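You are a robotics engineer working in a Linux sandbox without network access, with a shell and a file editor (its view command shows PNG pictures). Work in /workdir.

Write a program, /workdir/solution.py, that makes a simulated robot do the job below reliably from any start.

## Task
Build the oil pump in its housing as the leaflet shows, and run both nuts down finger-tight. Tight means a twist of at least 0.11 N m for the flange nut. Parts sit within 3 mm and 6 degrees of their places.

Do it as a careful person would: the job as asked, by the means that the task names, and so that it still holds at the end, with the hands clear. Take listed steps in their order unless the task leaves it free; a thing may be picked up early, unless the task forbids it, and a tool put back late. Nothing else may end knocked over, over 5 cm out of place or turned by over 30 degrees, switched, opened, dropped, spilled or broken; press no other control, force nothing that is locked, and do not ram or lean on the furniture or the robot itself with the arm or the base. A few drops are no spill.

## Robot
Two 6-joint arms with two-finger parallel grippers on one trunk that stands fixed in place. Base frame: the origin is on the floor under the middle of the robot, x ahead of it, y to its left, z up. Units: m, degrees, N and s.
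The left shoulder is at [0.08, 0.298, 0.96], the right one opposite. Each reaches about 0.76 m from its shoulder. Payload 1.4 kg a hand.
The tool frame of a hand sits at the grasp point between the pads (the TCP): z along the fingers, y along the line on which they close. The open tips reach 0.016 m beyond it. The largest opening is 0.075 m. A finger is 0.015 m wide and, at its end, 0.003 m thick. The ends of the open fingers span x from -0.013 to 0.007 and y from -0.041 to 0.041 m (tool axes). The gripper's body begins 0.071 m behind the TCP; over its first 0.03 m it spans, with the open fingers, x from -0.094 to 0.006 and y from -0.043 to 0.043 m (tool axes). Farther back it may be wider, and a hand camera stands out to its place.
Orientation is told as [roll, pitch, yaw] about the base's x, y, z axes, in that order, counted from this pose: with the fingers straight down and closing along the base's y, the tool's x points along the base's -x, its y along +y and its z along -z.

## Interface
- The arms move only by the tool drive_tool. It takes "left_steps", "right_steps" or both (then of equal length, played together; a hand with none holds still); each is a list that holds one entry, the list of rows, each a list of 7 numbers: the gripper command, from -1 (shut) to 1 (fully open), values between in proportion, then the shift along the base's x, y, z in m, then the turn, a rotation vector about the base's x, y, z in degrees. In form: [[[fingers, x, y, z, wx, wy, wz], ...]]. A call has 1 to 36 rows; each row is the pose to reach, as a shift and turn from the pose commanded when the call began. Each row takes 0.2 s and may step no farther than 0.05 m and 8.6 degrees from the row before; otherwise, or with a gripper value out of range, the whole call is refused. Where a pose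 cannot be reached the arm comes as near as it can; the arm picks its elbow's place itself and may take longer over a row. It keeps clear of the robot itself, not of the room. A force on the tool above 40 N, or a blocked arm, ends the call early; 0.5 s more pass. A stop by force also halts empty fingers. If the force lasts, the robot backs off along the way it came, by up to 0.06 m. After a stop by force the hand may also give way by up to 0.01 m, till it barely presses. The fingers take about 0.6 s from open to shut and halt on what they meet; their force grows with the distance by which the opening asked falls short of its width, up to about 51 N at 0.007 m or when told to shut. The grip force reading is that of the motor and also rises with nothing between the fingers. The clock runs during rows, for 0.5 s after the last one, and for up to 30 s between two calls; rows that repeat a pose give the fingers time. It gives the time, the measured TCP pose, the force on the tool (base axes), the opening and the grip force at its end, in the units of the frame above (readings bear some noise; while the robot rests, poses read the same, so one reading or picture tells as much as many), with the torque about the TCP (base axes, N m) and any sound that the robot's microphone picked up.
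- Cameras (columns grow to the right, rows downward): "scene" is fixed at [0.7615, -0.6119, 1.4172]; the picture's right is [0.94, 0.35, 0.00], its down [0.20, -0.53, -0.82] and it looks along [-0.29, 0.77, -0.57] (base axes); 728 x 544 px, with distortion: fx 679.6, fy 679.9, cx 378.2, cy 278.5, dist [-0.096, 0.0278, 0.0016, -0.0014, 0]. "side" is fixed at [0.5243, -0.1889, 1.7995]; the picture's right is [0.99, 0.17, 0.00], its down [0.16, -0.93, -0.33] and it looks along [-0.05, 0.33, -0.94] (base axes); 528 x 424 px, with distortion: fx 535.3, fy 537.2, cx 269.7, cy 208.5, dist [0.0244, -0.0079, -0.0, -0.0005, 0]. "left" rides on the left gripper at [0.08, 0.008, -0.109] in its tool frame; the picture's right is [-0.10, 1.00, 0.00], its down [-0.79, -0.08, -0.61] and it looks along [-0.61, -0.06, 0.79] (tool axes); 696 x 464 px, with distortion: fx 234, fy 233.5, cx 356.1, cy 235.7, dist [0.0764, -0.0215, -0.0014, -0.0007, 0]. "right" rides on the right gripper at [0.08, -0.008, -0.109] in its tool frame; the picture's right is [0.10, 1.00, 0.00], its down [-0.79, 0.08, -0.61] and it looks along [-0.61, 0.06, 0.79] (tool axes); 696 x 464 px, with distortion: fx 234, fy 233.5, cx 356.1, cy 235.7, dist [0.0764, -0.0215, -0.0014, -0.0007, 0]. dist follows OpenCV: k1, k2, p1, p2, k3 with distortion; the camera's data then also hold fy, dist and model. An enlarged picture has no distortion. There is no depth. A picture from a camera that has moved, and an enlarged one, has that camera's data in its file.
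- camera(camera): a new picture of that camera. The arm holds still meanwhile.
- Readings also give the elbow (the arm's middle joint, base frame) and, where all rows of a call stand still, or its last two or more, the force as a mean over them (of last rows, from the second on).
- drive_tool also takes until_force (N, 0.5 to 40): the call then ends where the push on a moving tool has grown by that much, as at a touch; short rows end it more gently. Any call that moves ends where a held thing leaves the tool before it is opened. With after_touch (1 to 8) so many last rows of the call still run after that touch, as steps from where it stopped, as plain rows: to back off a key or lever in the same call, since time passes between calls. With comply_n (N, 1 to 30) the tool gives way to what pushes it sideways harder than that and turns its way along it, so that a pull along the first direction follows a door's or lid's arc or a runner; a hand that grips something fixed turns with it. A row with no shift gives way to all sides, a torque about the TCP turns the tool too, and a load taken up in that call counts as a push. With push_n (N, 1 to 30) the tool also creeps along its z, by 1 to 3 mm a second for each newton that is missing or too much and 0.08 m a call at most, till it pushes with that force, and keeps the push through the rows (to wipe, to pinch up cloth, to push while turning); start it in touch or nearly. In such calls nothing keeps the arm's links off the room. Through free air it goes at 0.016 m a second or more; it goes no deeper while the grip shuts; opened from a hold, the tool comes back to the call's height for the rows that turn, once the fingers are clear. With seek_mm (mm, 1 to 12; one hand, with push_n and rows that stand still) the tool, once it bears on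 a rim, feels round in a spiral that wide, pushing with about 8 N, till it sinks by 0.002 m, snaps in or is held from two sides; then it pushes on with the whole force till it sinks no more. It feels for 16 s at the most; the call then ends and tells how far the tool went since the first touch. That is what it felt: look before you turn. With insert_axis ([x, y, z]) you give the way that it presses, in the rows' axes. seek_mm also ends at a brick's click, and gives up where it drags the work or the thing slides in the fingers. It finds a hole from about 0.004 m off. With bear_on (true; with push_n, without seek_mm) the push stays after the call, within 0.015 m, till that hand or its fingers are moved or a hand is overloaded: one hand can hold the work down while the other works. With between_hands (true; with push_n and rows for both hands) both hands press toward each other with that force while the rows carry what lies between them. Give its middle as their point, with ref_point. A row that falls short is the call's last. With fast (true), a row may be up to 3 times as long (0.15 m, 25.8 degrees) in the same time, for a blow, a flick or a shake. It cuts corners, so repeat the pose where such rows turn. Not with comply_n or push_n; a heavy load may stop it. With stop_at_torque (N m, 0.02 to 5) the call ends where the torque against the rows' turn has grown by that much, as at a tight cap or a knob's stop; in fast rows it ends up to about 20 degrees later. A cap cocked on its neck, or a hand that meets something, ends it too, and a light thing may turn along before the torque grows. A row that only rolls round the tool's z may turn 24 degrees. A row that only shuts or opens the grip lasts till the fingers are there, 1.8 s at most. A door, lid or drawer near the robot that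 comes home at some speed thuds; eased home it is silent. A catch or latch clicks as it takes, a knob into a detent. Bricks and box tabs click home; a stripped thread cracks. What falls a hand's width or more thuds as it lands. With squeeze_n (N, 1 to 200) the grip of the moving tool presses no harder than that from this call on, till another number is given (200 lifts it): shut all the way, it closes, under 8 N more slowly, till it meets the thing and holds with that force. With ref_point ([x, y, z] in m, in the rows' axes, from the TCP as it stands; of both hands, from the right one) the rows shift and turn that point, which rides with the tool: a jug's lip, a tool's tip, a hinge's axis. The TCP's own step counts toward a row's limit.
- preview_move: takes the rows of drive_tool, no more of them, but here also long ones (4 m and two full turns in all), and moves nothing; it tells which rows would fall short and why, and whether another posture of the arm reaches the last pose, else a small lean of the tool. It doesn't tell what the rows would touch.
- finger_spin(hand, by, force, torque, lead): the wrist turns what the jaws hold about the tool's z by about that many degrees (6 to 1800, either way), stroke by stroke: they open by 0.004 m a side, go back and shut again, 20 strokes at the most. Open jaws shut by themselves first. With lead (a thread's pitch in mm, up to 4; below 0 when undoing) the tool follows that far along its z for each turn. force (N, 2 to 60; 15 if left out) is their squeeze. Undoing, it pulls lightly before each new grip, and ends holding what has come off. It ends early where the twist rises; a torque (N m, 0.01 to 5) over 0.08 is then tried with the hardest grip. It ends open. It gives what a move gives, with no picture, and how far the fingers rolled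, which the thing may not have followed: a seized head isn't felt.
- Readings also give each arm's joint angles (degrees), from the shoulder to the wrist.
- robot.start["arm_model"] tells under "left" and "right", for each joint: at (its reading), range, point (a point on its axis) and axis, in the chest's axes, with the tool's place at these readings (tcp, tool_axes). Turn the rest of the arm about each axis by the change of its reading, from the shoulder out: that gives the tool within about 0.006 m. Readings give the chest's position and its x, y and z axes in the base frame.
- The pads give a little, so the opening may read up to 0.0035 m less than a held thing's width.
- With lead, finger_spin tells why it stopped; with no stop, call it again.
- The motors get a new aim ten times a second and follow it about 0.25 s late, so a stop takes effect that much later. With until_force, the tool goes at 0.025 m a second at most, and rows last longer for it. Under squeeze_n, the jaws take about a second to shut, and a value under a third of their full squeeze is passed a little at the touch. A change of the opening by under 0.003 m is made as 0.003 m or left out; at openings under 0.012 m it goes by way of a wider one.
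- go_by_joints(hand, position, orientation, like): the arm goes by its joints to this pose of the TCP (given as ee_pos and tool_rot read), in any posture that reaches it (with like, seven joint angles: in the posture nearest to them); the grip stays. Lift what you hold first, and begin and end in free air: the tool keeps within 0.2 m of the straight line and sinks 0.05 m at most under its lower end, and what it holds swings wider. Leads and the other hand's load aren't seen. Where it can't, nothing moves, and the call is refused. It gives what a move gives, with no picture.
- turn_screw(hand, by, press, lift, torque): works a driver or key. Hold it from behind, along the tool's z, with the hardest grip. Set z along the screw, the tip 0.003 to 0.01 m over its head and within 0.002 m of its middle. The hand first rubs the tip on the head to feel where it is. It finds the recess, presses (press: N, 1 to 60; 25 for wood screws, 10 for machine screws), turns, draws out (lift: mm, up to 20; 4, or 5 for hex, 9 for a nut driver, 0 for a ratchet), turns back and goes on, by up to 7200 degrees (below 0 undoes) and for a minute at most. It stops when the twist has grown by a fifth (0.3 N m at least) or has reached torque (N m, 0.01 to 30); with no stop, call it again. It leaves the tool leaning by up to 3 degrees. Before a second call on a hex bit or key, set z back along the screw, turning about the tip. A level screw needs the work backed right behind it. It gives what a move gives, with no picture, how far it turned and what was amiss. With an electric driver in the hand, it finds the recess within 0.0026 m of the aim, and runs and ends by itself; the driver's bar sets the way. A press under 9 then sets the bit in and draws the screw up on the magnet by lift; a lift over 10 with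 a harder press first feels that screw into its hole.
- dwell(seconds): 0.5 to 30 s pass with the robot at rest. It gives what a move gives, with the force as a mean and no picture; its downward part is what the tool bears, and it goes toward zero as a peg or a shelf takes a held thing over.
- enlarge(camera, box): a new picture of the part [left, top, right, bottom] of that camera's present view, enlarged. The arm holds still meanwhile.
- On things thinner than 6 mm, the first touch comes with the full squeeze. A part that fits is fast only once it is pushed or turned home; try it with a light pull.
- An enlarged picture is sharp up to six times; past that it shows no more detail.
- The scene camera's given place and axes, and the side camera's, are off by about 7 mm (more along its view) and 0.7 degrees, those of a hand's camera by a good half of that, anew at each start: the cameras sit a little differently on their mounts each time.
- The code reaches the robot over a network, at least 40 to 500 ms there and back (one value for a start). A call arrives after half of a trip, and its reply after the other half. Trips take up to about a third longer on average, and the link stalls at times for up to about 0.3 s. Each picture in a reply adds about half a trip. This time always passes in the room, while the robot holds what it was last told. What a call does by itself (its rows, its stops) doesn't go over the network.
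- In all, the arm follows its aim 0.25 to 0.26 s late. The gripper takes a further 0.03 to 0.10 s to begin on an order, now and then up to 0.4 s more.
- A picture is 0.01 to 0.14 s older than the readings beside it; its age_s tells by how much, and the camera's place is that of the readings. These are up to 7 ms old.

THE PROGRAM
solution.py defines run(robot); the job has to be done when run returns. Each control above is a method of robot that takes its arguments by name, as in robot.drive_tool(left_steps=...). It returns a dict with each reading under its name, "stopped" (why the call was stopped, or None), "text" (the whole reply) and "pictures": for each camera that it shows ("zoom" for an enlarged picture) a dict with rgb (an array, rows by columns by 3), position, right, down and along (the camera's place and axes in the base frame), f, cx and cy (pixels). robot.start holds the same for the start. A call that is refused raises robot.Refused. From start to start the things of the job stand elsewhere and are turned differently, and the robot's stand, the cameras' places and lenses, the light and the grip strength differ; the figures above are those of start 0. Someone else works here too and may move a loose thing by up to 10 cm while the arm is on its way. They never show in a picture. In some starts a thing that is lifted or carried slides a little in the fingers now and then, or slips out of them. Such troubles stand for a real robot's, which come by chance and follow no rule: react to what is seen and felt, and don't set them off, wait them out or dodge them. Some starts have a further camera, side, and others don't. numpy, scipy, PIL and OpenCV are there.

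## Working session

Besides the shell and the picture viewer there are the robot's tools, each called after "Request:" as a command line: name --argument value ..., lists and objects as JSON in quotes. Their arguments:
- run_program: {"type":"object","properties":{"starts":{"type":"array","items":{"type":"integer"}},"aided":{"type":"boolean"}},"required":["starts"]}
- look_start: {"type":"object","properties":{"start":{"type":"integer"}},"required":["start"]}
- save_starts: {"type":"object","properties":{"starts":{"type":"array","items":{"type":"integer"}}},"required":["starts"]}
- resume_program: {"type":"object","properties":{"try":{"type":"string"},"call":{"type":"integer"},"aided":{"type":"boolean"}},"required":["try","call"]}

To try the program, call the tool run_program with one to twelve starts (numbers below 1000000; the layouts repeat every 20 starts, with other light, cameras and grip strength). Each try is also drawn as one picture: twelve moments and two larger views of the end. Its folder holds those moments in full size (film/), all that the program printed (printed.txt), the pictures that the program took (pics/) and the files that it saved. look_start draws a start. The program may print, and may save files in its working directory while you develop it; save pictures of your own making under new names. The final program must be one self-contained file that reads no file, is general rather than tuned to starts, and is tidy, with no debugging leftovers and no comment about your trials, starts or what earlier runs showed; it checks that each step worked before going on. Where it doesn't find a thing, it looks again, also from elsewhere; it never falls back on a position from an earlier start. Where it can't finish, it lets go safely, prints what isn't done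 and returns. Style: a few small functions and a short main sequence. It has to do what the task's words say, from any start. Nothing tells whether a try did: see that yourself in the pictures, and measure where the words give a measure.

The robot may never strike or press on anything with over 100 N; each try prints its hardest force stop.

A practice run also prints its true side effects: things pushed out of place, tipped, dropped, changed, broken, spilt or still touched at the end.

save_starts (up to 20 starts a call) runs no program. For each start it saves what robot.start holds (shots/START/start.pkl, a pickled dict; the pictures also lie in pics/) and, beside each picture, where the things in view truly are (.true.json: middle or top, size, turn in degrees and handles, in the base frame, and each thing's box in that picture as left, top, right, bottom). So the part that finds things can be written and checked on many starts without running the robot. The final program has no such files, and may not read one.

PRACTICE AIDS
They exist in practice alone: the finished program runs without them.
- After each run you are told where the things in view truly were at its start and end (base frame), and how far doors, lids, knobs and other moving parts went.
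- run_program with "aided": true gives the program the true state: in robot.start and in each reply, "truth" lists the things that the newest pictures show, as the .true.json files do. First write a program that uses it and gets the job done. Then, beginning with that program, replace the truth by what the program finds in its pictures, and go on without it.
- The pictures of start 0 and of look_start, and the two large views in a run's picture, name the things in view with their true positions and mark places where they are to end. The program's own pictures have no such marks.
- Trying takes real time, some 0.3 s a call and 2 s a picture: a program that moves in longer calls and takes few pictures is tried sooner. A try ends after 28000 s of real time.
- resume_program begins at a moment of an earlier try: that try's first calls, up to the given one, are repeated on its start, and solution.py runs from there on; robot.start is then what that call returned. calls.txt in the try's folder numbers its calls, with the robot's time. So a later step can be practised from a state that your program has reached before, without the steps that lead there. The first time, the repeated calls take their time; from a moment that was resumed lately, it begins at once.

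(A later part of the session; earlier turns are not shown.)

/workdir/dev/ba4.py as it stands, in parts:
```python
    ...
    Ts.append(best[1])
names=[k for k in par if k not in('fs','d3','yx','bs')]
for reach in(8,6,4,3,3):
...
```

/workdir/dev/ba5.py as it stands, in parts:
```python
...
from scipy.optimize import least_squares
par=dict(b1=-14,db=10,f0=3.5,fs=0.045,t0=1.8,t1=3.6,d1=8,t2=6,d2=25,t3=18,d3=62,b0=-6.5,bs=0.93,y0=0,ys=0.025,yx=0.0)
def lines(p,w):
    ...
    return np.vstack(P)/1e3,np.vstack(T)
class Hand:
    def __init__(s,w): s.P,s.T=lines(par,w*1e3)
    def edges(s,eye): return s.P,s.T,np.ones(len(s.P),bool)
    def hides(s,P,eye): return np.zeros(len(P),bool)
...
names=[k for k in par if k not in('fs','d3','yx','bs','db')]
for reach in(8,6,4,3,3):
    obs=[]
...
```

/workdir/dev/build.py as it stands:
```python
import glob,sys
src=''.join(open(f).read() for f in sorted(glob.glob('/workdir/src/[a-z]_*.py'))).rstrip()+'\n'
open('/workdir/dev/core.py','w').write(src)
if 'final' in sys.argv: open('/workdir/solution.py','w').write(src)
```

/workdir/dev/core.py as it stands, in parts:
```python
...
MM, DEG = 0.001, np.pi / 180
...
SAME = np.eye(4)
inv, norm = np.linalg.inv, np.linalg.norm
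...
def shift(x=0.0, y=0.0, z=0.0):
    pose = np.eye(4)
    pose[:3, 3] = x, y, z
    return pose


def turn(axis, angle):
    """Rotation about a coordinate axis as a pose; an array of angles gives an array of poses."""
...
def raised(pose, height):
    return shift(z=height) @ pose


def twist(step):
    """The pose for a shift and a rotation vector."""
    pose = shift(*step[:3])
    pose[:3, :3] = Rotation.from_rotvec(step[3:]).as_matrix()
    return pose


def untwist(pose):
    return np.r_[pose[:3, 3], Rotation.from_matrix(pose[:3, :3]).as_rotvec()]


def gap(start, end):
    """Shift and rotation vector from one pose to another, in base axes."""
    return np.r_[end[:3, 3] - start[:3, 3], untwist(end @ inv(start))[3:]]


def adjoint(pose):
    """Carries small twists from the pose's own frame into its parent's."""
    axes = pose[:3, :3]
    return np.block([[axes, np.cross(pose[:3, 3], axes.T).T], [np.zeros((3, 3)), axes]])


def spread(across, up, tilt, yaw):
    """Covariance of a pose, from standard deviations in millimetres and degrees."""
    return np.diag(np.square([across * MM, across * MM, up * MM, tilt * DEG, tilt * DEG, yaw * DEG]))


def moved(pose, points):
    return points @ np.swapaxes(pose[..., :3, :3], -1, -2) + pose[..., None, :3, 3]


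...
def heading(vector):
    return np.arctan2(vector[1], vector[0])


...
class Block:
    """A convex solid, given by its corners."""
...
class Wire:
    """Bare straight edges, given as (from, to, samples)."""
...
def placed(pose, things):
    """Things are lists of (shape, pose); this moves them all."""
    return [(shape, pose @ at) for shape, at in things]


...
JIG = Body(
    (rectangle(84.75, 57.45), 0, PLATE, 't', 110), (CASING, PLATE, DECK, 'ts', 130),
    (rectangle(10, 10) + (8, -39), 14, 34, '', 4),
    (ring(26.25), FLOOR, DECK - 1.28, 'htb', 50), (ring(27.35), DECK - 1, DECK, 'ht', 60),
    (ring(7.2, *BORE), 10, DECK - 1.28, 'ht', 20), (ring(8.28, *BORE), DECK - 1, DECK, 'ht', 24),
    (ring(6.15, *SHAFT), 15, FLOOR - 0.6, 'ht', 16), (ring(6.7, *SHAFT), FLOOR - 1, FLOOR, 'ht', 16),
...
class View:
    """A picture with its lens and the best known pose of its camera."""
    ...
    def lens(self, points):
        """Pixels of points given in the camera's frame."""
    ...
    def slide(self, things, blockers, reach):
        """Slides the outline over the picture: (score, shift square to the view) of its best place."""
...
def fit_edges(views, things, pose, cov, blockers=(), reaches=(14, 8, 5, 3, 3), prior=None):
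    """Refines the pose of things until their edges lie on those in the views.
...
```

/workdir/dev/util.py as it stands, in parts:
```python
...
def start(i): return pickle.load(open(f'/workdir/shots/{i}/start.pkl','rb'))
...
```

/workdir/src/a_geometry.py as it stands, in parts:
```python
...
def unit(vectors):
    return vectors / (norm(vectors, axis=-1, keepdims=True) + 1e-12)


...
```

View /workdir/view/a.png

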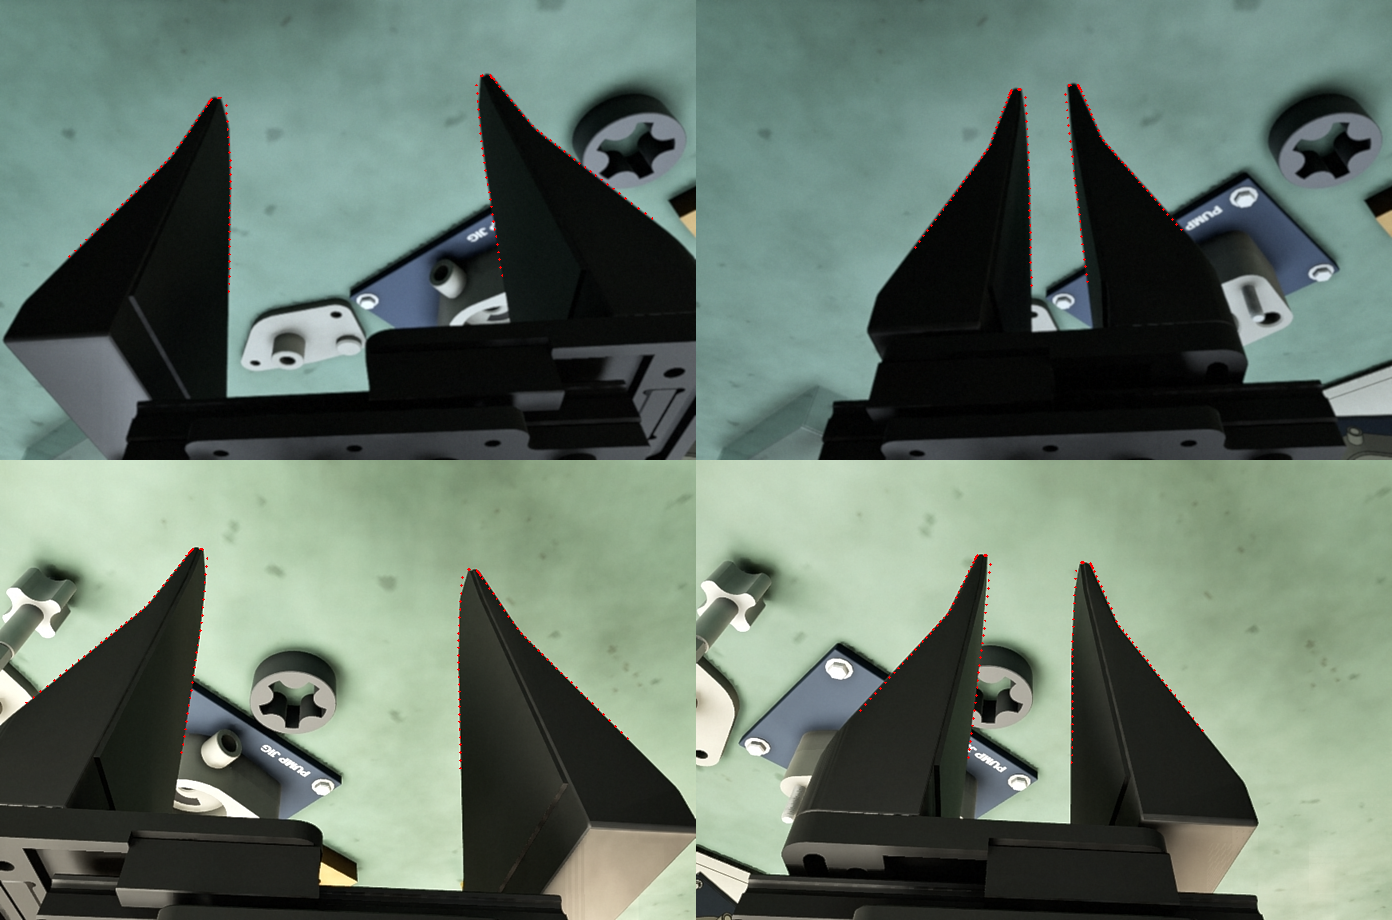

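```bash
cd /workdir/dev; python - <<'E'
s=open('ba4.py').read()
a=s.index('par=dict'); b=s.index('class Hand')
s=s[:a]+'''DO=[0,4,14,26,34,60]; DI=[0,5,12,22,38]
par=dict(f0=5.2,b0=-4.,zt=16.,**{f'o{i}':v for i,v in enumerate([2.6,3.8,5.3,7.1,9.5,19.2])},**{f'i{i}':v for i,v in enumerate([0.5,0,0.1,0.6,1.4])},**{f'ao{i}':0. for i in range(6)},**{f'ai{i}':0. for i in range(5)})
def lines(p,w):
    P=[];T=[]
    for s in(1,-1):
        O=[np.array([p['f0']+.045*d,w/2+p[f'o{i}']+s*p[f'ao{i}'],p['zt']-d]) for i,d in enumerate(DO)]
        I=[np.array([p['b0']-.93*d,w/2+p[f'i{i}']+s*p[f'ai{i}'],p['zt']-d]) for i,d in enumerate(DI)]
        for a,b,n in [*zip(O,O[1:],(4,7,7,5,16)),*zip(I,I[1:],(5,6,7,10)),(np.array([p['f0'],w/2+1.1,p['zt']]),np.array([p['f0'],w/2+2,p['zt']]),3)]:
            u=(np.arange(n)+.5)/n; P.append((a+u[:,None]*(b-a))*[1,s,1]); T.append(np.tile(unit(b-a)*[1,s,1],(n,1)))
    return np.vstack(P)/1e3,np.vstack(T)
'''+s[b:]
s=s.replace("('fs','d3','yx','bs')","('b0',)").replace("for reach in(8,6,4,3,3)","for reach in(8,6,6,4,4,3,3,3)")
open('ba5.py','w').write(s)
E
python ba5.py | tail -12
```

```text
{'f0': 4.33, 'b0': -4.0, 'zt': 15.675, 'o0': 3.161, 'o1': 3.85, 'o2': 5.325, 'o3': 6.963, 'o4': 9.373, 'o5': 19.119, 'i0': 0.212, 'i1': 0.069, 'i2': 0.059, 'i3': 0.539, 'i4': 1.641, 'ao0': -0.692, 'ao1': -0.656, 'ao2': -0.652, 'ao3': -0.644, 'ao4': -0.654, 'ao5': -0.609, 'ai0': -0.675, 'ai1': -0.685, 'ai2': -0.692, 'ai3': -0.69, 'ai4': -0.711}
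{'f0': 4.329, 'b0': -4.0, 'zt': 15.675, 'o0': 3.165, 'o1': 3.85, 'o2': 5.325, 'o3': 6.963, 'o4': 9.374, 'o5': 19.12, 'i0': 0.212, 'i1': 0.07, 'i2': 0.059, 'i3': 0.54, 'i4': 1.641, 'ao0': -0.692, 'ao1': -0.657, 'ao2': -0.652, 'ao3': -0.644, 'ao4': -0.654, 'ao5': -0.609, 'ai0': -0.675, 'ai1': -0.686, 'ai2': -0.692, 'ai3': -0.69, 'ai4': -0.711}
[[-2.71  3.97  5.87 -4.08 -1.32 -3.75]
 [ 4.29 -0.23 -2.82 -3.24  1.74 -5.4 ]
 [-2.14  3.4   1.59  3.98  2.34 -7.67]
 [-4.36 -0.44  1.11 -3.32 -3.36 -9.65]] [[-2.52  3.9   4.67 -1.84 -0.32 -0.68]
 [ 4.45 -0.16 -3.45 -1.69  3.69 -0.78]
 [-2.1   3.52  0.7   4.55  3.33 -3.18]
 [-3.89 -0.32  0.43 -0.9  -0.52 -1.52]] [ 1.08 -0.01 -0.01 -0.    1.76 -0.56] [3.54 2.35 3.94 3.16 2.44 2.34] [10.23  7.04 11.04  7.44  7.84  9.65]
[0.74 0.74 0.73 0.73 0.82 0.6  0.9  0.76 0.91 0.86 0.9  0.82 0.91 0.93 0.87 0.86 0.93 0.87 0.9  0.85 0.89 0.85 0.82 0.82 0.87 0.88 0.87 0.81 0.84 0.78 0.8  0.89 0.89 0.79 0.83 0.87 0.87 0.85 0.88
 0.91 0.9  0.79 0.9  0.82 0.87 0.73 0.77 0.93 0.85 0.89 0.88 0.93 0.85 0.86 0.93 0.83 0.91 0.81 0.88 0.87 0.84 0.89 0.8  0.85 0.92 0.88 0.92 0.89 0.88 0.76 0.85 0.86 0.8  0.84 0.86 0.86 0.89 0.78
 0.84 0.89 0.9  0.85 0.83 0.84]
```

View /workdir/view/a.png

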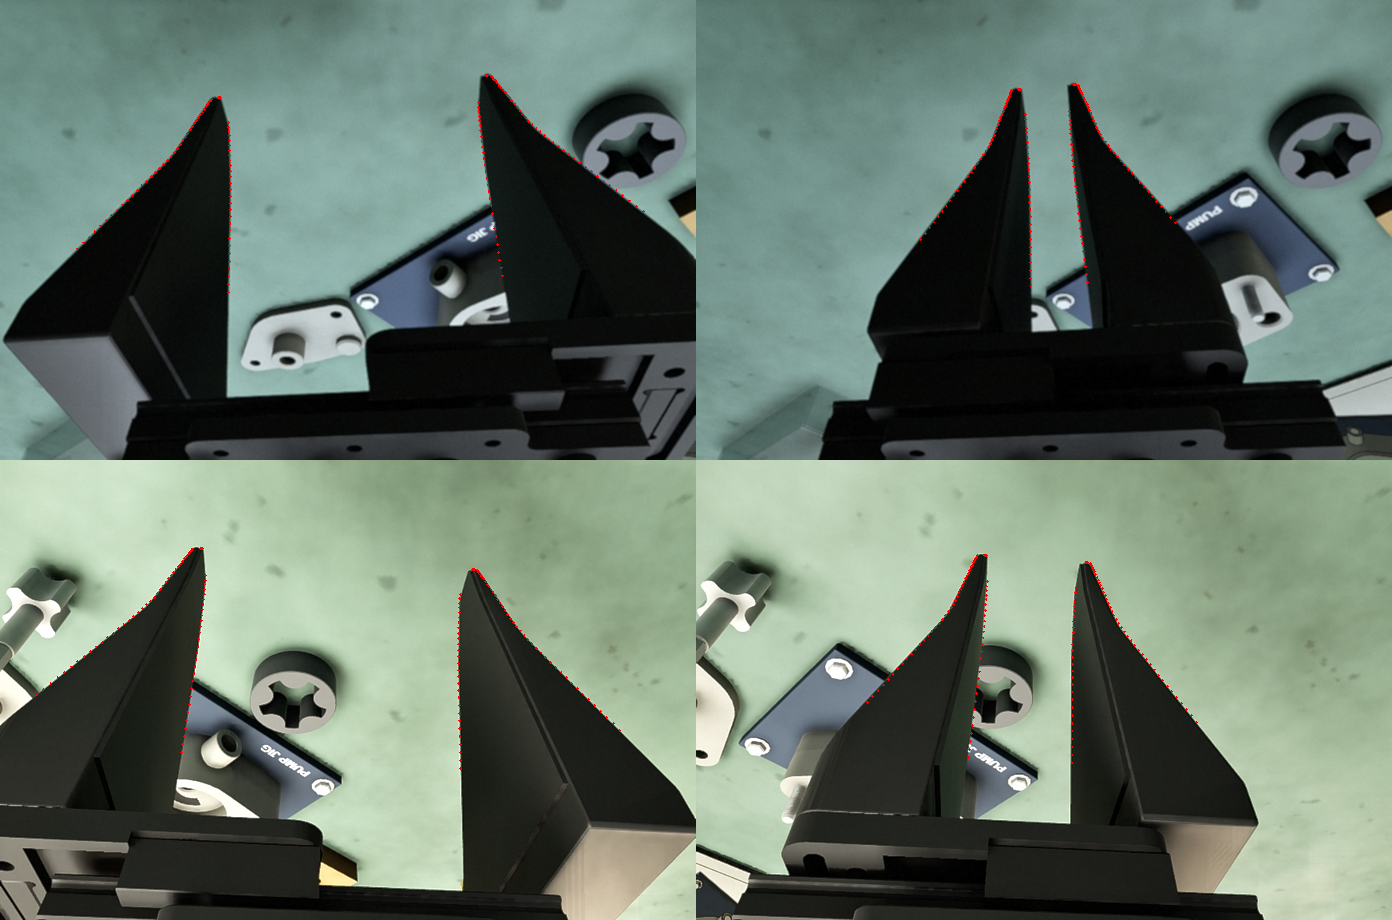

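```bash
cd /workdir/src; cat > d_arm.py <<'E'
# ---------------------------------------------------------------- the arms

DOWN = turn(Y, np.pi)
JOINT_AXES = (Z, Y, Y, Y, X, Z)
LINKS = np.array([(0.02, 0, 0), (0, 0, 0.264), (0.245, 0, 0.06), (0, 0, -0.074), (0, 0, 0), (-0.044, 0, -0.1663)])
MASSES = np.array([0, 1.47, 0.98, 0.47, 0.4, 0.7])
MASS_CENTRES = np.array([(0, 0, 0), (0, 0, 0.13), (0.12, 0, 0.054), (0, 0, -0.05), (0, 0, -0.04), (0, 0, -0.08)])
JOINT_RANGE = np.array([[-140, -80, -56, -170, -80, -112], [140, 110, 78, -6, 80, 112]]) * DEG
FRICTION = np.array([0.55, 1.65, 1.0, 0.95, 0.85, 0.72]) * DEG
PLAY = np.array([0.17, 0, 0, 0.06, 0.17, 0.1]) * DEG
OPEN = 75 * MM
FINGER = np.array([(16, 5.4, -3, 3.2), (-12, 6.6, -29, 7.3), (-56, 8.5, -70, 23)])  # z, front, back, thickness


def chain(joints):
    """The frames of the six joints and of the tool, in the arm's own base frame."""
    pose, frames = SAME, []
    for i, axis in enumerate(JOINT_AXES):
        frames.append(pose @ turn(axis, joints[..., i]))
        pose = frames[-1] @ shift(*LINKS[i])
    return np.array(frames + [pose @ DOWN])


def solve_joints(pose):
    """The joint angles for one or many tool poses; out of reach, the elbow comes out straight."""
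    flange = pose @ DOWN
    wrist = (flange @ shift(*-LINKS[5]))[..., :3, 3]
    swing = np.arctan2(wrist[..., Y], wrist[..., X])
    rest = turn(Z, -swing) @ flange
    pitch = np.arctan2(rest[..., 0, 2], rest[..., 2, 2])
    out = np.hypot(wrist[..., X], wrist[..., Y]) - LINKS[0, X] - LINKS[3, Z] * np.sin(pitch)
    up = wrist[..., Z] - LINKS[3, Z] * np.cos(pitch)
    a, b = norm(LINKS[1]), norm(LINKS[2])
    bend = np.arccos(np.clip((out ** 2 + up ** 2 - a * a - b * b) / (2 * a * b), -1, 1))
    shoulder = np.arctan2(out, up) - np.arctan2(b * np.sin(bend), a + b * np.cos(bend))
    elbow = bend - np.arctan2(LINKS[2, X], LINKS[2, Z])
    return np.stack([swing, shoulder, elbow, pitch - shoulder - elbow, -np.arcsin(np.clip(rest[..., 1, 2], -1, 1)),
                     np.arctan2(rest[..., 1, 0], rest[..., 1, 1])], -1)


def joint_room(joints):
    """How far the joints are inside their working range."""
    return np.minimum(joints - JOINT_RANGE[0], JOINT_RANGE[1] - joints).min(-1)


def gravity_load(joints):
    frames = chain(joints)
    centres = [moved(frame, centre[None])[..., 0, :] for frame, centre in zip(frames, MASS_CENTRES)]
    levers = [sum(MASSES[k] * (centres[k] - frames[j][..., :3, 3]) for k in range(j, 6)) for j in range(6)]
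    return np.stack([(np.cross(lever, [0, 0, -9.81]) * frame[..., :3, axis]).sum(-1)
                     for lever, frame, axis in zip(levers, frames, JOINT_AXES)], -1)


def box(xs, ys, zs):
    return np.array(list(itertools.product(xs, ys, zs)), float)


def hand_corners(width):
    """The convex pieces of a hand in its tool frame: four of the fingers, rail, motor and camera."""
    half = width / MM / 2
    pieces = [np.array([(x, side * y, z) for z, front, back, thick in FINGER[i:i + 2]
                        for y in (half, half + thick) for x in (front, back)])
              for i in (0, 1) for side in (1, -1)]
    return pieces + [box((-94, 8), (-52, 52), (-85, -56)), box((-76, -12), (-32, 32), (-270, -85)),
                     box((72, 104), (-25, 25), (-136, -104))]


def hand_blocks(width):
    """The pieces of a hand, a little enlarged, as things that block a view."""
    return [(Block(c + 0.5 * np.sign(c - c.mean(0))), SAME) for c in hand_corners(width)]


def hand_skin(width):
    """Points all over a hand, densest at the fingertips."""
    skin = []
    for corners, counts in zip(hand_corners(width), 2 * [(9, 2, 5)] + 2 * [(6, 2, 6)] + [(7, 7, 2), (3, 3, 7), (4, 4, 4)]):
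        shares = box(*(np.linspace(0, 1, n) for n in counts))[:, None]
        skin.append(np.where(box((0, 1), (0, 1), (0, 1)), shares, 1 - shares).prod(-1) @ corners)
    return np.vstack(skin) * MM


def finger_edges(width):
    """The edges of the fingers that their own hand's camera sees against the bench."""
    corners = np.array([(8.1, 19.1, -44.3), (6.7, 7.3, -12.3), (5.6, 3.85, 11.7), (5.4, 3.2, 15.7), (5.4, 0.3, 15.7),
                        (-2.9, 0.2, 15.7), (-14.1, 0.06, 3.7), (-23.4, 0.54, -6.3), (-38.2, 1.64, -22.3)])
    fingers = [(corners + (0, width / MM / 2, 0)) * (1, side, 1) for side in (1, -1)]
    return Wire(*[line for f in fingers for line in zip(f, f[1:], (20, 14, 3, 4, 5, 10, 7, 10))])


def pose_path(start, end, step):
    """Poses on the straight way between two poses, about `step` apart, without the first."""
    way = gap(start, end)
    count = int(max(norm(way[:3]), 0.2 * norm(way[3:])) / step) + 1
    return np.array([shift(*start[:3, 3]) @ twist(way * t) @ shift(*-start[:3, 3]) @ start
                     for t in np.linspace(0, 1, count + 1)[1:]])


class Calibration:
    """Where a hand and its camera truly are, fitted to all the camera's sightings of the jig.

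    Six unknowns each for the camera's mount, the arm's base, the joints' offsets, their sag under
    load, their play and their give under the motors' strain. A state is (angles, play, strain).
    """
    DOUBT = np.r_[[0.004] * 3, [0.007] * 3, [0.01] * 3, [0.015] * 3, [0.035] * 6,
                  1e-6, 0.004, 0.004, 0.02, 0.02, 1e-6, [0.4] * 6, [0.05] * 6]
    SLACK = 0.06 * DEG

    def __init__(self, base, mount):
        self.told = base, mount
        self.errors, self.expected = np.zeros((6, 6)), np.zeros((6, 6))
        self.prior = np.diag(self.DOUBT ** -2.0)
        self.cov = inv(self.prior)
        self.sightings, self.rest = [], np.zeros(6)

    @property
    def mount(self):
        return twist(self.errors[0]) @ self.told[1]

    @property
    def base(self):
        return self.told[0] @ twist(self.errors[1])

    def fitted_joints(self, state):
        joints = state[0] + self.errors[2]
        return joints + (self.errors[3:] * [gravity_load(joints), state[1], state[2]]).sum(0)

    def nearby(self, angles):
        """What the fit left unexplained at the last sighting still holds near that posture."""
        last = self.sightings[-1][0][0] if self.sightings else 0
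        return self.rest * np.exp(-norm(angles - last, axis=-1, keepdims=True) / (30 * DEG))

    def frames(self, state):
        return self.base @ chain(self.fitted_joints(state) + self.nearby(state[0]))

    def angles_for(self, pose):
        joints = solve_joints(inv(self.base) @ pose)
        angles = joints - self.errors[3] * gravity_load(joints - self.errors[3] * gravity_load(joints)) - self.errors[2]
        return angles - self.nearby(angles)

    def camera_and_rates(self, state):
        """The fitted camera pose, and its twist for each unknown."""
        joints = self.fitted_joints(state)
        frames = chain(joints)
        back = inv(frames[6] @ self.mount)
        by_joint = np.stack([adjoint(back @ frame)[:, 3 + axis] for frame, axis in zip(frames, JOINT_AXES)], 1)
        factors = 1, gravity_load(joints), state[1], state[2]
        return self.base @ inv(back), np.hstack([adjoint(inv(self.mount)), adjoint(back), *[by_joint * f for f in factors]])

    def camera_cov(self, state):
        rates = self.camera_and_rates(state)[1]
        return rates @ self.cov @ rates.T + rates[:, 12:18] @ rates[:, 12:18].T * self.SLACK ** 2

    def set_mount(self, fingers):
        self.errors[0] = self.expected[0] = untwist(inv(fingers.pose))
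        self.prior[:6, :6] += inv(fingers.cov + spread(0.3, 0.3, 0.1, 0.1))

    def add(self, state, camera, cov):
        self.sightings = [s for s in self.sightings if norm(s[0][0] - state[0]) > 8 * DEG] + [(state, camera, cov)]
        for _ in range(3):
            stiffness, pull = self.prior.copy(), self.prior @ (self.expected - self.errors).ravel()
            for state, camera, cov in self.sightings:
                fitted, rates = self.camera_and_rates(state)
                slack = rates[:, 12:18] * self.SLACK
                weight, miss = inv(cov + slack @ slack.T), untwist(inv(fitted) @ camera)
                stiffness += rates.T @ weight @ rates
                pull += rates.T @ weight @ miss
            self.cov = inv(stiffness)
            self.errors += (self.cov @ pull).reshape(6, 6)
        self.rest = self.SLACK * slack.T @ weight @ (miss - rates @ self.cov @ pull)


class Arm:
    """One arm. Its joints stick until the command leads them by their friction, so every move adds that lead."""

    def __init__(self, robot, side):
        self.robot, self.side, self.sign = robot, side, 1 if side == 'left' else -1
        self.shoulder = shift(0.06, 0.3 * self.sign, 0.96)
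        self.lead = np.array([-FRICTION, FRICTION])
        self.way, self.opening, self.command = np.zeros(6), OPEN, None
        self.angles = self.motors = self.aim = self.read_motors(robot.start)
        self.read(robot.start)
        self.lens = View(robot.start['pictures'][side])
        self.model = Calibration(self.shoulder, inv(self.nominal(self.motors)) @ self.lens.pose)

    def nominal(self, angles):
        return self.shoulder @ chain(angles)[6]

    def read_motors(self, reply):
        """The joint readings, sharpened by the finer reading of the tool's position."""
        signs = [-self.sign, 1, 1, 1, self.sign, self.sign]
        motors = (np.delete(reply[f'{self.side}_joint angles'], 2) - [0, 0, 90, 90, 90, 0]) * signs * DEG
        places = self.nominal(motors + 1e-5 * np.eye(7, 6))[:, :3, 3]
        rates = (places[:6] - places[6]) / 1e-5
        return motors + rates @ np.linalg.solve(rates.T @ rates + 0.01 * np.eye(3), reply[f'{self.side}_ee_pos'] - places[6])

    def read(self, reply):
        self.reply, self.motors = reply, self.read_motors(reply)
        self.angles = np.clip(self.angles, self.motors - PLAY, self.motors + PLAY)
        self.width = reply[f'{self.side}_gripper_width']

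    @property
    def state(self):
        return np.array([self.angles, self.motors - self.angles, self.aim - self.motors])

    @property
    def tool(self):
        return self.model.frames(self.state)[6]

    @property
    def camera(self):
        return self.tool @ self.model.mount

    def take_over(self):
        """Makes the commanded pose known, by commanding the pose that the arm is in."""
        self.aim, self.command = self.motors, self.nominal(self.motors)
        angles = Rotation.from_matrix((self.command @ DOWN)[:3, :3]).as_euler('xyz', degrees=True)
        self.read(self.robot.go_by_joints(hand=self.side, position=self.command[:3, 3].tolist(),
                                          orientation=angles.tolist(), like=self.reply[f'{self.side}_joint angles']))

    def send(self, aims, **options):
        """Plays joint aims as rows; tells why it was stopped, if it was."""
        if self.command is None:
            self.take_over()
        rows = [self.aim]
        for aim in aims:
            step = gap(self.nominal(rows[-1]), self.nominal(aim))
            rows += list(np.linspace(rows[-1], aim, int(max(norm(step[:3]) / 0.047, norm(step[3:]) / (8.2 * DEG))) + 2)[1:])
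        for chunk in np.array_split(rows[1:], (len(rows) + 34) // 36):
            steps = [[2 * self.opening / OPEN - 1, *(gap(self.command, pose) / [1, 1, 1, DEG, DEG, DEG]).tolist()]
                     for pose in self.nominal(chunk)]
            self.aim, self.command = chunk[-1], self.nominal(chunk[-1])
            self.read(self.robot.drive_tool(**{f'{self.side}_steps': [steps]}, **options))
            if self.reply['stopped']:
                self.aim, self.command = self.motors, None
                return self.reply['stopped']
        return None

    def leads(self, way):
        return self.lead.mean(0) + way * (self.lead[1] - self.lead[0]) / 2

    def resting(self, angles):
        """An aim that moves nothing but keeps the play taken up."""
        return angles + self.leads(self.way * [0.6, 0, 0, 0.3, 0.45, 0.4])

    def follow(self, path, free=True):
        """Leads the joints along a path of angles. A free move also teaches the friction."""
        steps = np.diff([self.angles, *path], axis=0)
        ways = np.clip(steps / (0.02 * DEG), -1, 1)
        self.way = np.where(abs(ways[-1]) == 1, ways[-1], self.way)
        aims = path + self.leads(ways) + np.clip(steps, -0.5 * DEG, 0.5 * DEG) * [0.4, -0.15, -0.15, 0.1, 0.4, 0.25]
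        stopped = self.send([*aims, aims[-1], aims[-1], self.resting(path[-1])])
        if free and not stopped:
            learnt = 0.5 * np.clip(path[-1] - self.angles, -0.4 * DEG, 0.4 * DEG)
            self.lead += learnt * [ways[-1] == -1, ways[-1] == 1]
            self.lead = np.clip(self.lead, [-1.8 * FRICTION, 0.1 * FRICTION], [-0.1 * FRICTION, 1.8 * FRICTION])
        return stopped

    def glide(self, pose, step=4 * MM, free=True):
        """Moves the tool straight to a pose."""
        path = self.model.angles_for(pose_path(self.tool, pose, step))
        return self.follow(path + self.angles - self.model.angles_for(self.tool), free)

    def nudge(self, goal, point, tolerance, free=True):
        """One small step of a frame in the hand toward a goal, by as few joints as pay off."""
        frames = self.model.frames(self.state)
        here = frames[6] @ point
        axes = frames[range(6), :3, JOINT_AXES]
        rates = np.c_[np.cross(axes, here[:3, 3] - frames[:6, :3, 3]), axes].T / tolerance[:, None]
        miss, scatter = gap(here, goal) / tolerance, np.array([0.06, 0.15, 0.2, 0.1, 0.06, 0.08]) * DEG
        options = []
        for used in box((0, 1), (0, 1), (0, 1))[np.indices((8, 8)).reshape(2, -1).T[1:]].reshape(-1, 6):
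            step = np.linalg.lstsq(rates * used, miss, rcond=None)[0]
            options.append((norm(miss - rates @ step) ** 2 + norm(rates * used * scatter) ** 2, step))
        self.follow(np.array([self.angles + min(options, key=lambda o: o[0])[1]]), free)

    def settle(self, goal, point=SAME, across=0.7, up=0.8, tilt=0.8, tries=12):
        """Nudges until a frame in the hand is within tolerance (mm, degrees) of a goal."""
        tolerance = np.sqrt(np.diag(spread(across, up, tilt, tilt)))
        for _ in range(tries):
            if abs(gap(self.tool @ point, goal) / tolerance).max() < 1:
                return True
            self.nudge(goal, point, tolerance)
        return False

    def set_jaws(self, opening, **options):
        self.opening = float(np.clip(opening, 0, OPEN))
        self.send([self.resting(self.angles)] * 3, **options)


E
cd ../dev; python build.py; cat > harness.py <<'E'
import pickle,time,numpy as np,sys,traceback
np.set_printoptions(precision=2,suppress=True,linewidth=200)
class Log:
    def __init__(s,robot):
        s.r=robot; s.start=robot.start; s.Refused=robot.Refused; s.f=open('log.txt','w',buffering=1); s.rec=open('calls.pkl','wb'); s.n=0; s.truth=robot.start.get('truth',[]); s.t=0
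        pickle.dump(('start',{},s.strip(robot.start)),s.rec)
    def strip(s,r): return {**r,'pictures':{c:{k:v for k,v in p.items() if k!='rgb'} for c,p in r.get('pictures',{}).items()}}
    def say(s,*a): print(f'[{s.n} {s.t:.0f}]',*a,file=s.f)
    def __getattr__(s,name):
        def call(**k):
            s.n+=1
            try: r=getattr(s.r,name)(**k)
            except s.Refused as e:
                s.say('REFUSED',name,e); pickle.dump((name,k,str(e)),s.rec); raise
            s.t=r.get('time',s.t); pickle.dump((name,k,s.strip(r)),s.rec); s.rec.flush()
            if r.get('truth'): s.truth=r['truth']
            odd=[l for l in r['text'].split('\n') if not l.startswith(('time:','left_','right_','chest ','left joints','right joints'))]
            if (r.get('stopped') or odd) and name not in('camera','enlarge'): s.say('TEXT',name,r.get('stopped'),odd)
            return r
        return call
def mmdeg(g): return g/np.r_[[1e-3]*3,[np.pi/180]*3]
E
cd ..; cat > solution.py <<'E'
import sys; sys.path.insert(0,'/workdir/dev')
from core import *
from harness import *
def facing(arm,target,yaw,dive,dist):
    cam=shift(*target)@turn(Z,yaw)@turn(Y,-dive)@shift(z=dist)
    T=shift(*cam[:3,3])@turn(Z,yaw)@turn(Y,-dive+20*DEG)@DOWN
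    return T@shift(*-arm.model.mount[:3,3])
def run(robot):
    robot=Log(robot); say=robot.say
    pc=[t for t in robot.truth if t['name']=='panel cover'][0]
    J=shift(*pc['centre'][:2],0.74)@turn(Z,pc['yaw']*DEG)@shift(-0.44,0.03)
    arms=[Arm(robot,h) for h in('left','right')]; views=[]; rng=np.random.default_rng(1)
    def go(a,T):
        q=a.model.angles_for(T); g=gap(a.tool,T); n=int(max(norm(g[:3])/0.025,norm(g[3:])/0.09))+3; t=np.linspace(0,1,n+1)[1:,None]
        a.follow(a.angles+(q-a.angles)*t*t*(3-2*t)); say('go',mmdeg(gap(a.tool,T)))
    home=lambda a:shift(.28,.48*a.sign,.99)@turn(Z,20*DEG*a.sign)@turn(Y,-8*DEG)@DOWN
    for a in arms: go(a,home(a))
    def sight(a,first=False):
        v=View(robot.camera(camera=a.side)['pictures'][a.side]); v.pose=a.camera
        bl=placed(a.tool,hand_blocks(a.width)[:-1]); A=adjoint(shift(*-J[:3,3])@v.pose)
        cov=A@a.model.camera_cov(a.state)@A.T
        sc,d=v.slide([(JIG,J)],bl,0.07 if first else 0.03)
        f=fit_edges([v],[(JIG,SAME)],shift(*d)@J,4*cov,bl,(10,6,4,3,2),prior=J)
        say('sight',round(sc,2),round(f.quality,2),mmdeg(gap(J,f.pose)),mmdeg(np.sqrt(np.diag(cov))),mmdeg(np.sqrt(np.diag(f.cov))))
        v.pose=J@inv(f.pose)@v.pose; B=inv(A); a.model.add(a.state,v.pose,B@f.cov@B.T); v.cache={}; views.append((v,placed(a.tool,hand_blocks(a.width)[:-1])))
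    for a in arms:
        v=View(robot.enlarge(camera=a.side,box=[216,180,496,366])['pictures']['zoom']); v.pose=a.model.mount; W=[(finger_edges(a.width),SAME)]; fs=[]
        for d in(-.008,0,.008):
            T=shift(*v.pose[:3,2]*d); T=shift(*v.slide(placed(T,W),(),0.018)[1])@T
            fs.append(fit_edges([v],W,T,spread(4,4,.4,.4),prior=SAME))
        f=max(fs,key=lambda f:f.quality); say('fingers',[round(f.quality,2) for f in fs],mmdeg(untwist(f.pose)),mmdeg(np.sqrt(np.diag(f.cov)))); a.model.set_mount(f)
        c=J[:3,3]+[0,0,.03]; b=heading(c-a.shoulder[:3,3])
        for i,(dy,dive,dist) in enumerate(((0,50,.40),(50,35,.3),(0,25,.28),(-50,35,.3),(15,62,.34))):
            for extra in range(0,40,4):
                T=facing(a,c,b+dy*DEG*a.sign,(dive+extra)*DEG,dist+extra*0.003)
                if joint_room(a.model.angles_for(T))>5*DEG: break
            go(a,T); sight(a,i==0)
        for i in range(6):
            while 1:
                T=shift(*c+[rng.uniform(-.05,.05),rng.uniform(-.05,.05),0.09])@turn(Z,b+rng.uniform(-1,1))@turn(Y,-rng.uniform(15,45)*DEG)@DOWN
                if joint_room(a.model.angles_for(raised(T,.03)))>5*DEG: break
            go(a,raised(T,.03)); sight(a); a.glide(T); say('glide',mmdeg(gap(a.tool,T))); n=robot.n
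            ok=a.settle(T,across=.4,up=.8,tilt=.7,tries=20); say('settle',ok,robot.n-n,mmdeg(gap(a.tool,T))); sight(a)
            T=shift(.001,.001,-.002)@T; n=robot.n
            ok=a.settle(T,across=.4,up=.8,tilt=.7,tries=20); say('settle',ok,robot.n-n,mmdeg(gap(a.tool,T))); sight(a)
        say('lead',a.lead/DEG); say('errors\n',a.model.errors/[[MM],[MM],[DEG],[DEG],[1],[1]])
        go(a,raised(a.tool,0.05)); go(a,home(a))
E
```

```text
(no output)
```

Request:
run_program --starts '[11,17]' --aided true

```text
start 11: the program ran to its end; ended at 468 s after 322 calls; force stops 0; side effects: none; picture: runs/009_start11/film.png
truly, at the start (base frame, m): outer rotor middle [0.387, 0.219, 0.75], turned -143.0 degrees; inner rotor middle [0.536, 0.272, 0.774], turned 134.0 degrees; relief plunger middle [0.483, 0.341, 0.75], turned -141.0 degrees; relief spring middle [0.403, -0.076, 0.751], turned 120.0 degrees; pump cover middle [0.625, 0.007, 0.752], turned -88.0 degrees; flange nut middle [0.303, -0.189, 0.745], turned -73.0 degrees; flange nut middle [0.504, 0.157, 0.745], turned -178.0 degrees; panel cover middle [0.49, -0.42, 0.768], turned -90.0 degrees; fan relay middle [0.63, -0.394, 0.764], turned -90.0 degrees; pump relay middle [0.63, -0.446, 0.764], turned -90.0 degrees; fan relay middle [0.63, -0.342, 0.764], turned -90.0 degrees; horn relay middle [0.63, -0.498, 0.764], turned -90.0 degrees
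truly, at the end (base frame, m): outer rotor middle [0.387, 0.219, 0.75], turned -143.0 degrees; inner rotor middle [0.536, 0.272, 0.774], turned 134.0 degrees; relief plunger middle [0.483, 0.341, 0.75], turned -141.0 degrees; relief spring middle [0.403, -0.076, 0.751], turned 120.0 degrees; pump cover middle [0.625, 0.007, 0.752], turned -88.0 degrees; flange nut middle [0.303, -0.189, 0.745], turned -73.0 degrees; flange nut middle [0.504, 0.157, 0.745], turned -178.0 degrees; panel cover middle [0.49, -0.42, 0.768], turned -90.0 degrees; horn relay middle [0.63, -0.498, 0.764], turned -90.0 degrees; pump relay middle [0.63, -0.446, 0.764], turned -90.0 degrees; fan relay middle [0.63, -0.394, 0.764], turned -90.0 degrees; fan relay middle [0.63, -0.342, 0.764], turned -90.0 degrees

start 17: the program ran to its end; ended at 611 s after 341 calls; force stops 0; side effects: none; picture: runs/009_start17/film.png
truly, at the start (base frame, m): outer rotor middle [0.419, -0.032, 0.75], turned -31.0 degrees; inner rotor middle [0.46, -0.173, 0.774], turned 154.0 degrees; relief plunger middle [0.486, 0.24, 0.75], turned 77.0 degrees; relief spring middle [0.571, 0.207, 0.751], turned 99.0 degrees; pump cover middle [0.568, -0.162, 0.752], turned -157.0 degrees; flange nut middle [0.435, -0.269, 0.745], turned 152.0 degrees; flange nut middle [0.344, -0.271, 0.745], turned 173.0 degrees; panel cover middle [0.49, -0.47, 0.768], turned -90.0 degrees; pump relay middle [0.63, -0.496, 0.764], turned -90.0 degrees; fan relay middle [0.63, -0.444, 0.764], turned -90.0 degrees; horn relay middle [0.63, -0.548, 0.764], turned -90.0 degrees; fan relay middle [0.63, -0.392, 0.764], turned -90.0 degrees
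truly, at the end (base frame, m): outer rotor middle [0.419, -0.032, 0.75], turned -31.0 degrees; inner rotor middle [0.46, -0.173, 0.774], turned 154.0 degrees; relief plunger middle [0.486, 0.24, 0.75], turned 77.0 degrees; relief spring middle [0.571, 0.207, 0.751], turned 99.0 degrees; pump cover middle [0.568, -0.162, 0.752], turned -157.0 degrees; flange nut middle [0.435, -0.269, 0.745], turned 152.0 degrees; flange nut middle [0.344, -0.271, 0.745], turned 173.0 degrees; panel cover middle [0.49, -0.47, 0.768], turned -90.0 degrees; pump relay middle [0.63, -0.496, 0.764], turned -90.0 degrees; fan relay middle [0.63, -0.444, 0.764], turned -90.0 degrees; horn relay middle [0.63, -0.548, 0.764], turned -90.0 degrees; fan relay middle [0.63, -0.392, 0.764], turned -90.0 degrees
```

```bash
cd /workdir/runs; head -75 009_start11/log.txt; grep -h -A9 lead 009_start17/log.txt; grep -h settle 009*/log.txt | cut -d' ' -f4,5 | tr '\n' ' '
```

```text
[2 3] go [ 0.09 -0.68  4.46  0.41 -0.55  0.04]
[4 7] go [ 0.41  0.56 -1.84  0.29  0.51  0.24]
[5 7] fingers [0.97, 0.97, 0.97] [1.77 0.54 1.34 0.02 0.49 0.07] [0.11 0.16 0.24 0.21 0.18 0.34]
[6 12] go [ 2.34 -0.76 -0.09  0.36 -0.03 -0.04]
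[7 12] sight 0.43 0.93 [ 10.23 -16.3   18.39  -3.47  -2.43   2.15] [30.14 29.49 35.52  2.95  3.74  2.99] [0.87 0.57 0.7  0.25 0.34 0.25]
[8 16] go [ 1.26 -0.57  0.21 -0.19  0.08 -0.19]
[9 16] sight 0.57 0.85 [-0.41 -1.48 -6.68  0.02  0.11  0.19] [ 5.93  5.23 13.13  0.98  1.15  0.34] [0.36 0.2  0.43 0.23 0.25 0.19]
[10 20] go [ 0.86 -1.42  3.54 -0.44 -0.36  0.13]
[11 20] sight 0.5 0.85 [-0.07  0.73 -0.09  0.01 -0.09  0.03] [1.54 1.68 1.26 0.28 0.3  0.25] [0.31 0.22 0.44 0.21 0.26 0.15]
[12 23] go [ 1.18  0.25  0.16 -0.22 -0.17  0.09]
[13 23] sight 0.63 0.84 [ 0.47  0.06  0.13  0.07 -0.15  0.07] [1.25 1.35 1.17 0.3  0.28 0.16] [0.19 0.33 0.43 0.2  0.24 0.12]
[14 28] go [-0.38  1.12 -2.07  0.27 -0.15  0.03]
[15 28] sight 0.49 0.86 [-2.15  1.38  2.38 -0.07 -0.19  0.14] [1.66 1.66 1.91 0.38 0.31 0.24] [0.76 0.26 0.4  0.19 0.24 0.27]
[16 32] go [-1.28 -1.9   1.41 -0.21 -0.08 -0.31]
[17 32] sight 0.61 0.79 [-0.47 -0.39 -0.01 -0.21  0.2  -0.06] [1.3  1.19 1.15 0.22 0.36 0.22] [0.15 0.38 0.27 0.12 0.15 0.11]
[18 35] glide [-0.58 -1.52  1.24 -0.21 -0.14 -0.2 ]
[19 36] settle True 1 [-0.08 -0.14  0.74  0.14  0.07  0.55]
[20 36] sight 0.5 0.81 [-0.25  0.34 -0.69 -0.04  0.09  0.04] [0.87 0.82 0.82 0.13 0.19 0.13] [0.14 0.32 0.19 0.11 0.13 0.11]
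[35 57] settle True 15 [ 0.29 -0.21 -0.07 -0.28  0.14  0.26]
[36 57] sight 0.52 0.83 [-0.32 -0.19 -0.21 -0.1   0.1   0.03] [0.84 0.77 0.8  0.12 0.18 0.13] [0.13 0.28 0.17 0.11 0.12 0.1 ]
[37 62] go [0.97 0.02 0.31 0.09 0.06 0.18]
[38 62] sight 0.37 0.81 [ 0.11 -0.12 -0.16  0.05  0.03  0.07] [0.87 0.99 0.88 0.16 0.2  0.13] [0.16 0.09 0.19 0.14 0.15 0.1 ]
[39 66] glide [-0.2   0.96  0.97 -0.   -0.06  0.2 ]
[45 74] settle True 6 [-0.36 -0.09  0.79 -0.33  0.06 -0.01]
[46 74] sight 0.36 0.81 [-0.04 -0.12  0.3   0.07 -0.05  0.  ] [0.73 0.8  0.78 0.13 0.16 0.11] [0.15 0.08 0.15 0.11 0.15 0.1 ]
[66 102] settle False 20 [ 0.09 -0.08  1.16 -0.57  0.11 -0.44]
[67 102] sight 0.38 0.82 [-0.32 -0.33 -0.2  -0.06  0.    0.12] [0.72 0.8  0.76 0.13 0.15 0.12] [0.15 0.08 0.15 0.11 0.15 0.1 ]
[68 104] go [ 2.1   0.37  1.1  -0.4  -0.37  0.31]
[69 104] sight 0.44 0.78 [ 2.01  0.34  1.5  -0.06 -0.22  0.21] [0.95 1.08 0.88 0.15 0.17 0.13] [0.22 0.11 0.21 0.12 0.16 0.14]
[70 107] glide [ 0.98  0.4   2.77 -0.19 -0.18  0.05]
[74 113] settle True 4 [-0.27  0.13  0.07 -0.4   0.23  0.36]
[75 113] sight 0.37 0.8 [-0.77  0.13 -0.49  0.13  0.11 -0.07] [0.72 0.86 0.77 0.12 0.14 0.13] [0.18 0.09 0.15 0.11 0.14 0.12]
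[87 130] settle True 12 [-0.19  0.21  0.71 -0.44  0.51 -0.07]
[88 130] sight 0.39 0.77 [-0.33 -0.15 -0.31 -0.    0.04  0.03] [0.68 0.79 0.71 0.12 0.13 0.11] [0.19 0.09 0.15 0.11 0.15 0.14]
[89 134] go [ 0.05  0.49 -0.25  0.18  0.08  0.16]
[90 134] sight 0.51 0.85 [-0.47  0.03 -0.21 -0.01  0.04 -0.02] [0.77 0.72 0.73 0.1  0.14 0.11] [0.18 0.2  0.25 0.13 0.16 0.1 ]
[91 137] glide [-0.28 -1.16  1.19 -0.24  0.24 -0.08]
[111 165] settle False 20 [0.08 0.04 1.06 0.11 0.13 0.19]
[112 165] sight 0.49 0.85 [ 0.18 -0.24 -0.17 -0.04 -0.03 -0.1 ] [0.73 0.71 0.7  0.1  0.13 0.12] [0.15 0.17 0.19 0.12 0.14 0.09]
[132 193] settle False 20 [ 0.17 -0.08 -1.28 -0.26  0.43  0.11]
[133 193] sight 0.49 0.85 [ 0.48  0.21  0.06 -0.01 -0.07 -0.05] [0.72 0.69 0.7  0.1  0.13 0.11] [0.15 0.16 0.18 0.12 0.14 0.09]
[134 195] go [-0.15  0.54  0.65  0.11 -0.07  0.24]
[135 195] sight 0.55 0.84 [-0.22 -0.11  0.1  -0.02  0.01  0.  ] [0.78 0.86 0.69 0.12 0.13 0.11] [0.19 0.19 0.29 0.14 0.16 0.1 ]
[136 198] glide [-0.07 -0.44  0.13 -0.07 -0.09 -0.3 ]
[138 201] settle True 2 [ 0.05  0.04  0.   -0.   -0.07 -0.14]
[139 201] sight 0.55 0.84 [-0.38 -0.15 -0.12 -0.01  0.05 -0.08] [0.73 0.78 0.67 0.12 0.13 0.11] [0.17 0.16 0.22 0.12 0.14 0.09]
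[142 205] settle True 3 [ 0.05 -0.32 -0.45 -0.5   0.2   0.12]
[143 205] sight 0.54 0.85 [-0.36 -0.09 -0.18 -0.04  0.08  0.05] [0.69 0.72 0.67 0.11 0.12 0.1 ] [0.17 0.17 0.21 0.12 0.14 0.09]
[144 209] go [-0.02 -0.13 -0.37 -0.05  0.04 -0.23]
[145 209] sight 0.58 0.92 [-0.25  0.42 -0.37  0.12  0.04 -0.02] [0.89 0.88 0.8  0.13 0.15 0.13] [0.6  0.47 0.62 0.23 0.53 0.31]
[146 212] glide [ 0.08  0.69  1.29 -0.06 -0.19  0.12]
[166 239] settle False 20 [-0.02  0.27  0.99 -0.14 -0.13  0.03]
[167 239] sight 0.5 0.83 [ 0.43  0.31  0.11  0.06 -0.01  0.03] [0.73 0.73 0.72 0.11 0.14 0.11] [0.21 0.13 0.15 0.15 0.21 0.15]
[170 244] settle True 3 [ 0.3  -0.13 -0.5  -0.68  0.14 -0.14]
[171 244] sight 0.5 0.84 [-0.21 -0.2  -0.36  0.03  0.06 -0.02] [0.73 0.75 0.73 0.11 0.14 0.11] [0.21 0.14 0.15 0.14 0.21 0.15]
[171 244] lead [[-0.46 -1.83 -1.25 -0.99 -1.   -0.69]
 [ 0.58  1.45  0.84  1.01  0.93  0.64]]
[171 244] errors
 [[-1.9  -0.43 -1.17  0.94 -7.52  0.34]
 [14.08 -0.7  -3.86  1.95 -2.79 -0.42]
 [-0.13 -0.32 -0.32  4.18  0.32 -2.52]
 [ 0.    0.06 -0.05  0.29  0.04  0.  ]
 [ 0.02  0.    0.    0.26  0.45  0.39]
 [-0.01 -0.    0.01  0.01  0.01 -0.  ]]
[172 246] go [-0.47  0.37  0.1   0.1   0.15 -0.01]
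[173 252] go [ 2.71  0.62 -2.23 -0.35  0.38  0.09]
[174 252] fingers [0.9, 0.9, 0.9] [-3.1   1.88  3.92 -0.51  0.24  0.18] [0.13 0.17 0.26 0.2  0.21 0.36]
[175 258] go [ 1.08  0.83  5.78  0.61 -0.78  0.19]
[176 258] sight 0.41 0.88 [ 3.22  3.14  2.23 -0.36 -1.04  1.15] [29.99 29.95 36.58  3.12  3.68  2.99] [0.72 0.53 0.64 0.27 0.3  0.3 ]
[177 261] go [ 0.64  1.42  1.6   0.34 -0.38  0.02]
[178 261] sight 0.5 0.92 [-2.01  0.72  3.37  0.12  0.55  0.22] [ 5.26  5.33 11.46  0.98  1.    0.36] [0.52 0.21 0.45 0.21 0.25 0.21]
[179 265] go [ 0.82 -1.6   3.24  0.19 -0.37 -0.21]
[180 265] sight 0.41 0.83 [ 0.02 -1.74 -0.83 -0.14 -0.03 -0.1 ] [1.67 1.7  1.67 0.3  0.3  0.26] [0.33 0.26 0.44 0.24 0.25 0.18]
[181 269] go [ 0.2  -0.37  0.75 -0.02 -0.17 -0.36]
[182 269] sight 0.56 0.84 [ 1.18  1.78  0.58  0.29 -0.39  0.03] [1.34 1.53 1.49 0.37 0.32 0.17] [0.19 0.47 0.46 0.22 0.25 0.15]
[203 353] lead [[-0.61 -1.96 -1.13 -1.19 -0.76 -0.84]
 [ 0.54  1.45  1.35  0.98  0.86  0.78]]
[203 353] errors
 [[  3.26  -2.9   -1.1   -5.43  -8.24   4.31]
 [  1.92  -1.44   0.05   4.88 -12.44  -0.42]
 [ -0.13  -0.14   0.63   0.25  -0.51  -5.53]
 [  0.     0.05  -0.08   0.1    0.31  -0.  ]
 [ -0.02   0.     0.     0.1    0.4    0.33]
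 [ -0.01   0.    -0.    -0.01   0.01   0.01]]
[204 357] go [ 2.33 -1.04  0.59 -0.07 -0.08  0.02]
--
[339 602] lead [[-0.56 -2.15 -1.4  -0.98 -0.74 -0.89]
 [ 0.69  1.44  0.74  1.01  0.85  0.77]]
[339 602] errors
 [[ 4.83  0.86 -0.57 -0.27 -1.4  -1.09]
 [13.67 -1.66 -2.09 -5.34 -8.54 -0.12]
 [-0.04  0.48  0.24  3.73  0.5   0.41]
 [ 0.    0.03 -0.12  0.31  0.77 -0.  ]
 [-0.22  0.    0.    0.34  0.54  0.01]
 [-0.03 -0.01  0.01 -0.01  0.   -0.  ]]
[340 605] go [ 3.27  1.56  7.06  0.76 -1.36 -0.05]
True 1 True 15 True 6 False 20 True 4 True 12 False 20 False 20 True 2 True 3 False 20 True 3 True 2 True 8 True 3 True 6 True 12 True 3 False 20 False 20 True 2 True 9 True 1 False 20 True 9 False 20 True 1 False 20 False 20 True 3 True 4 False 20 True 1 False 20 False 20 False 20 True 1 True 4 True 18 True 2 True 11 True 5 True 10 True 2 True 3 False 20 True 16 True 1 
```

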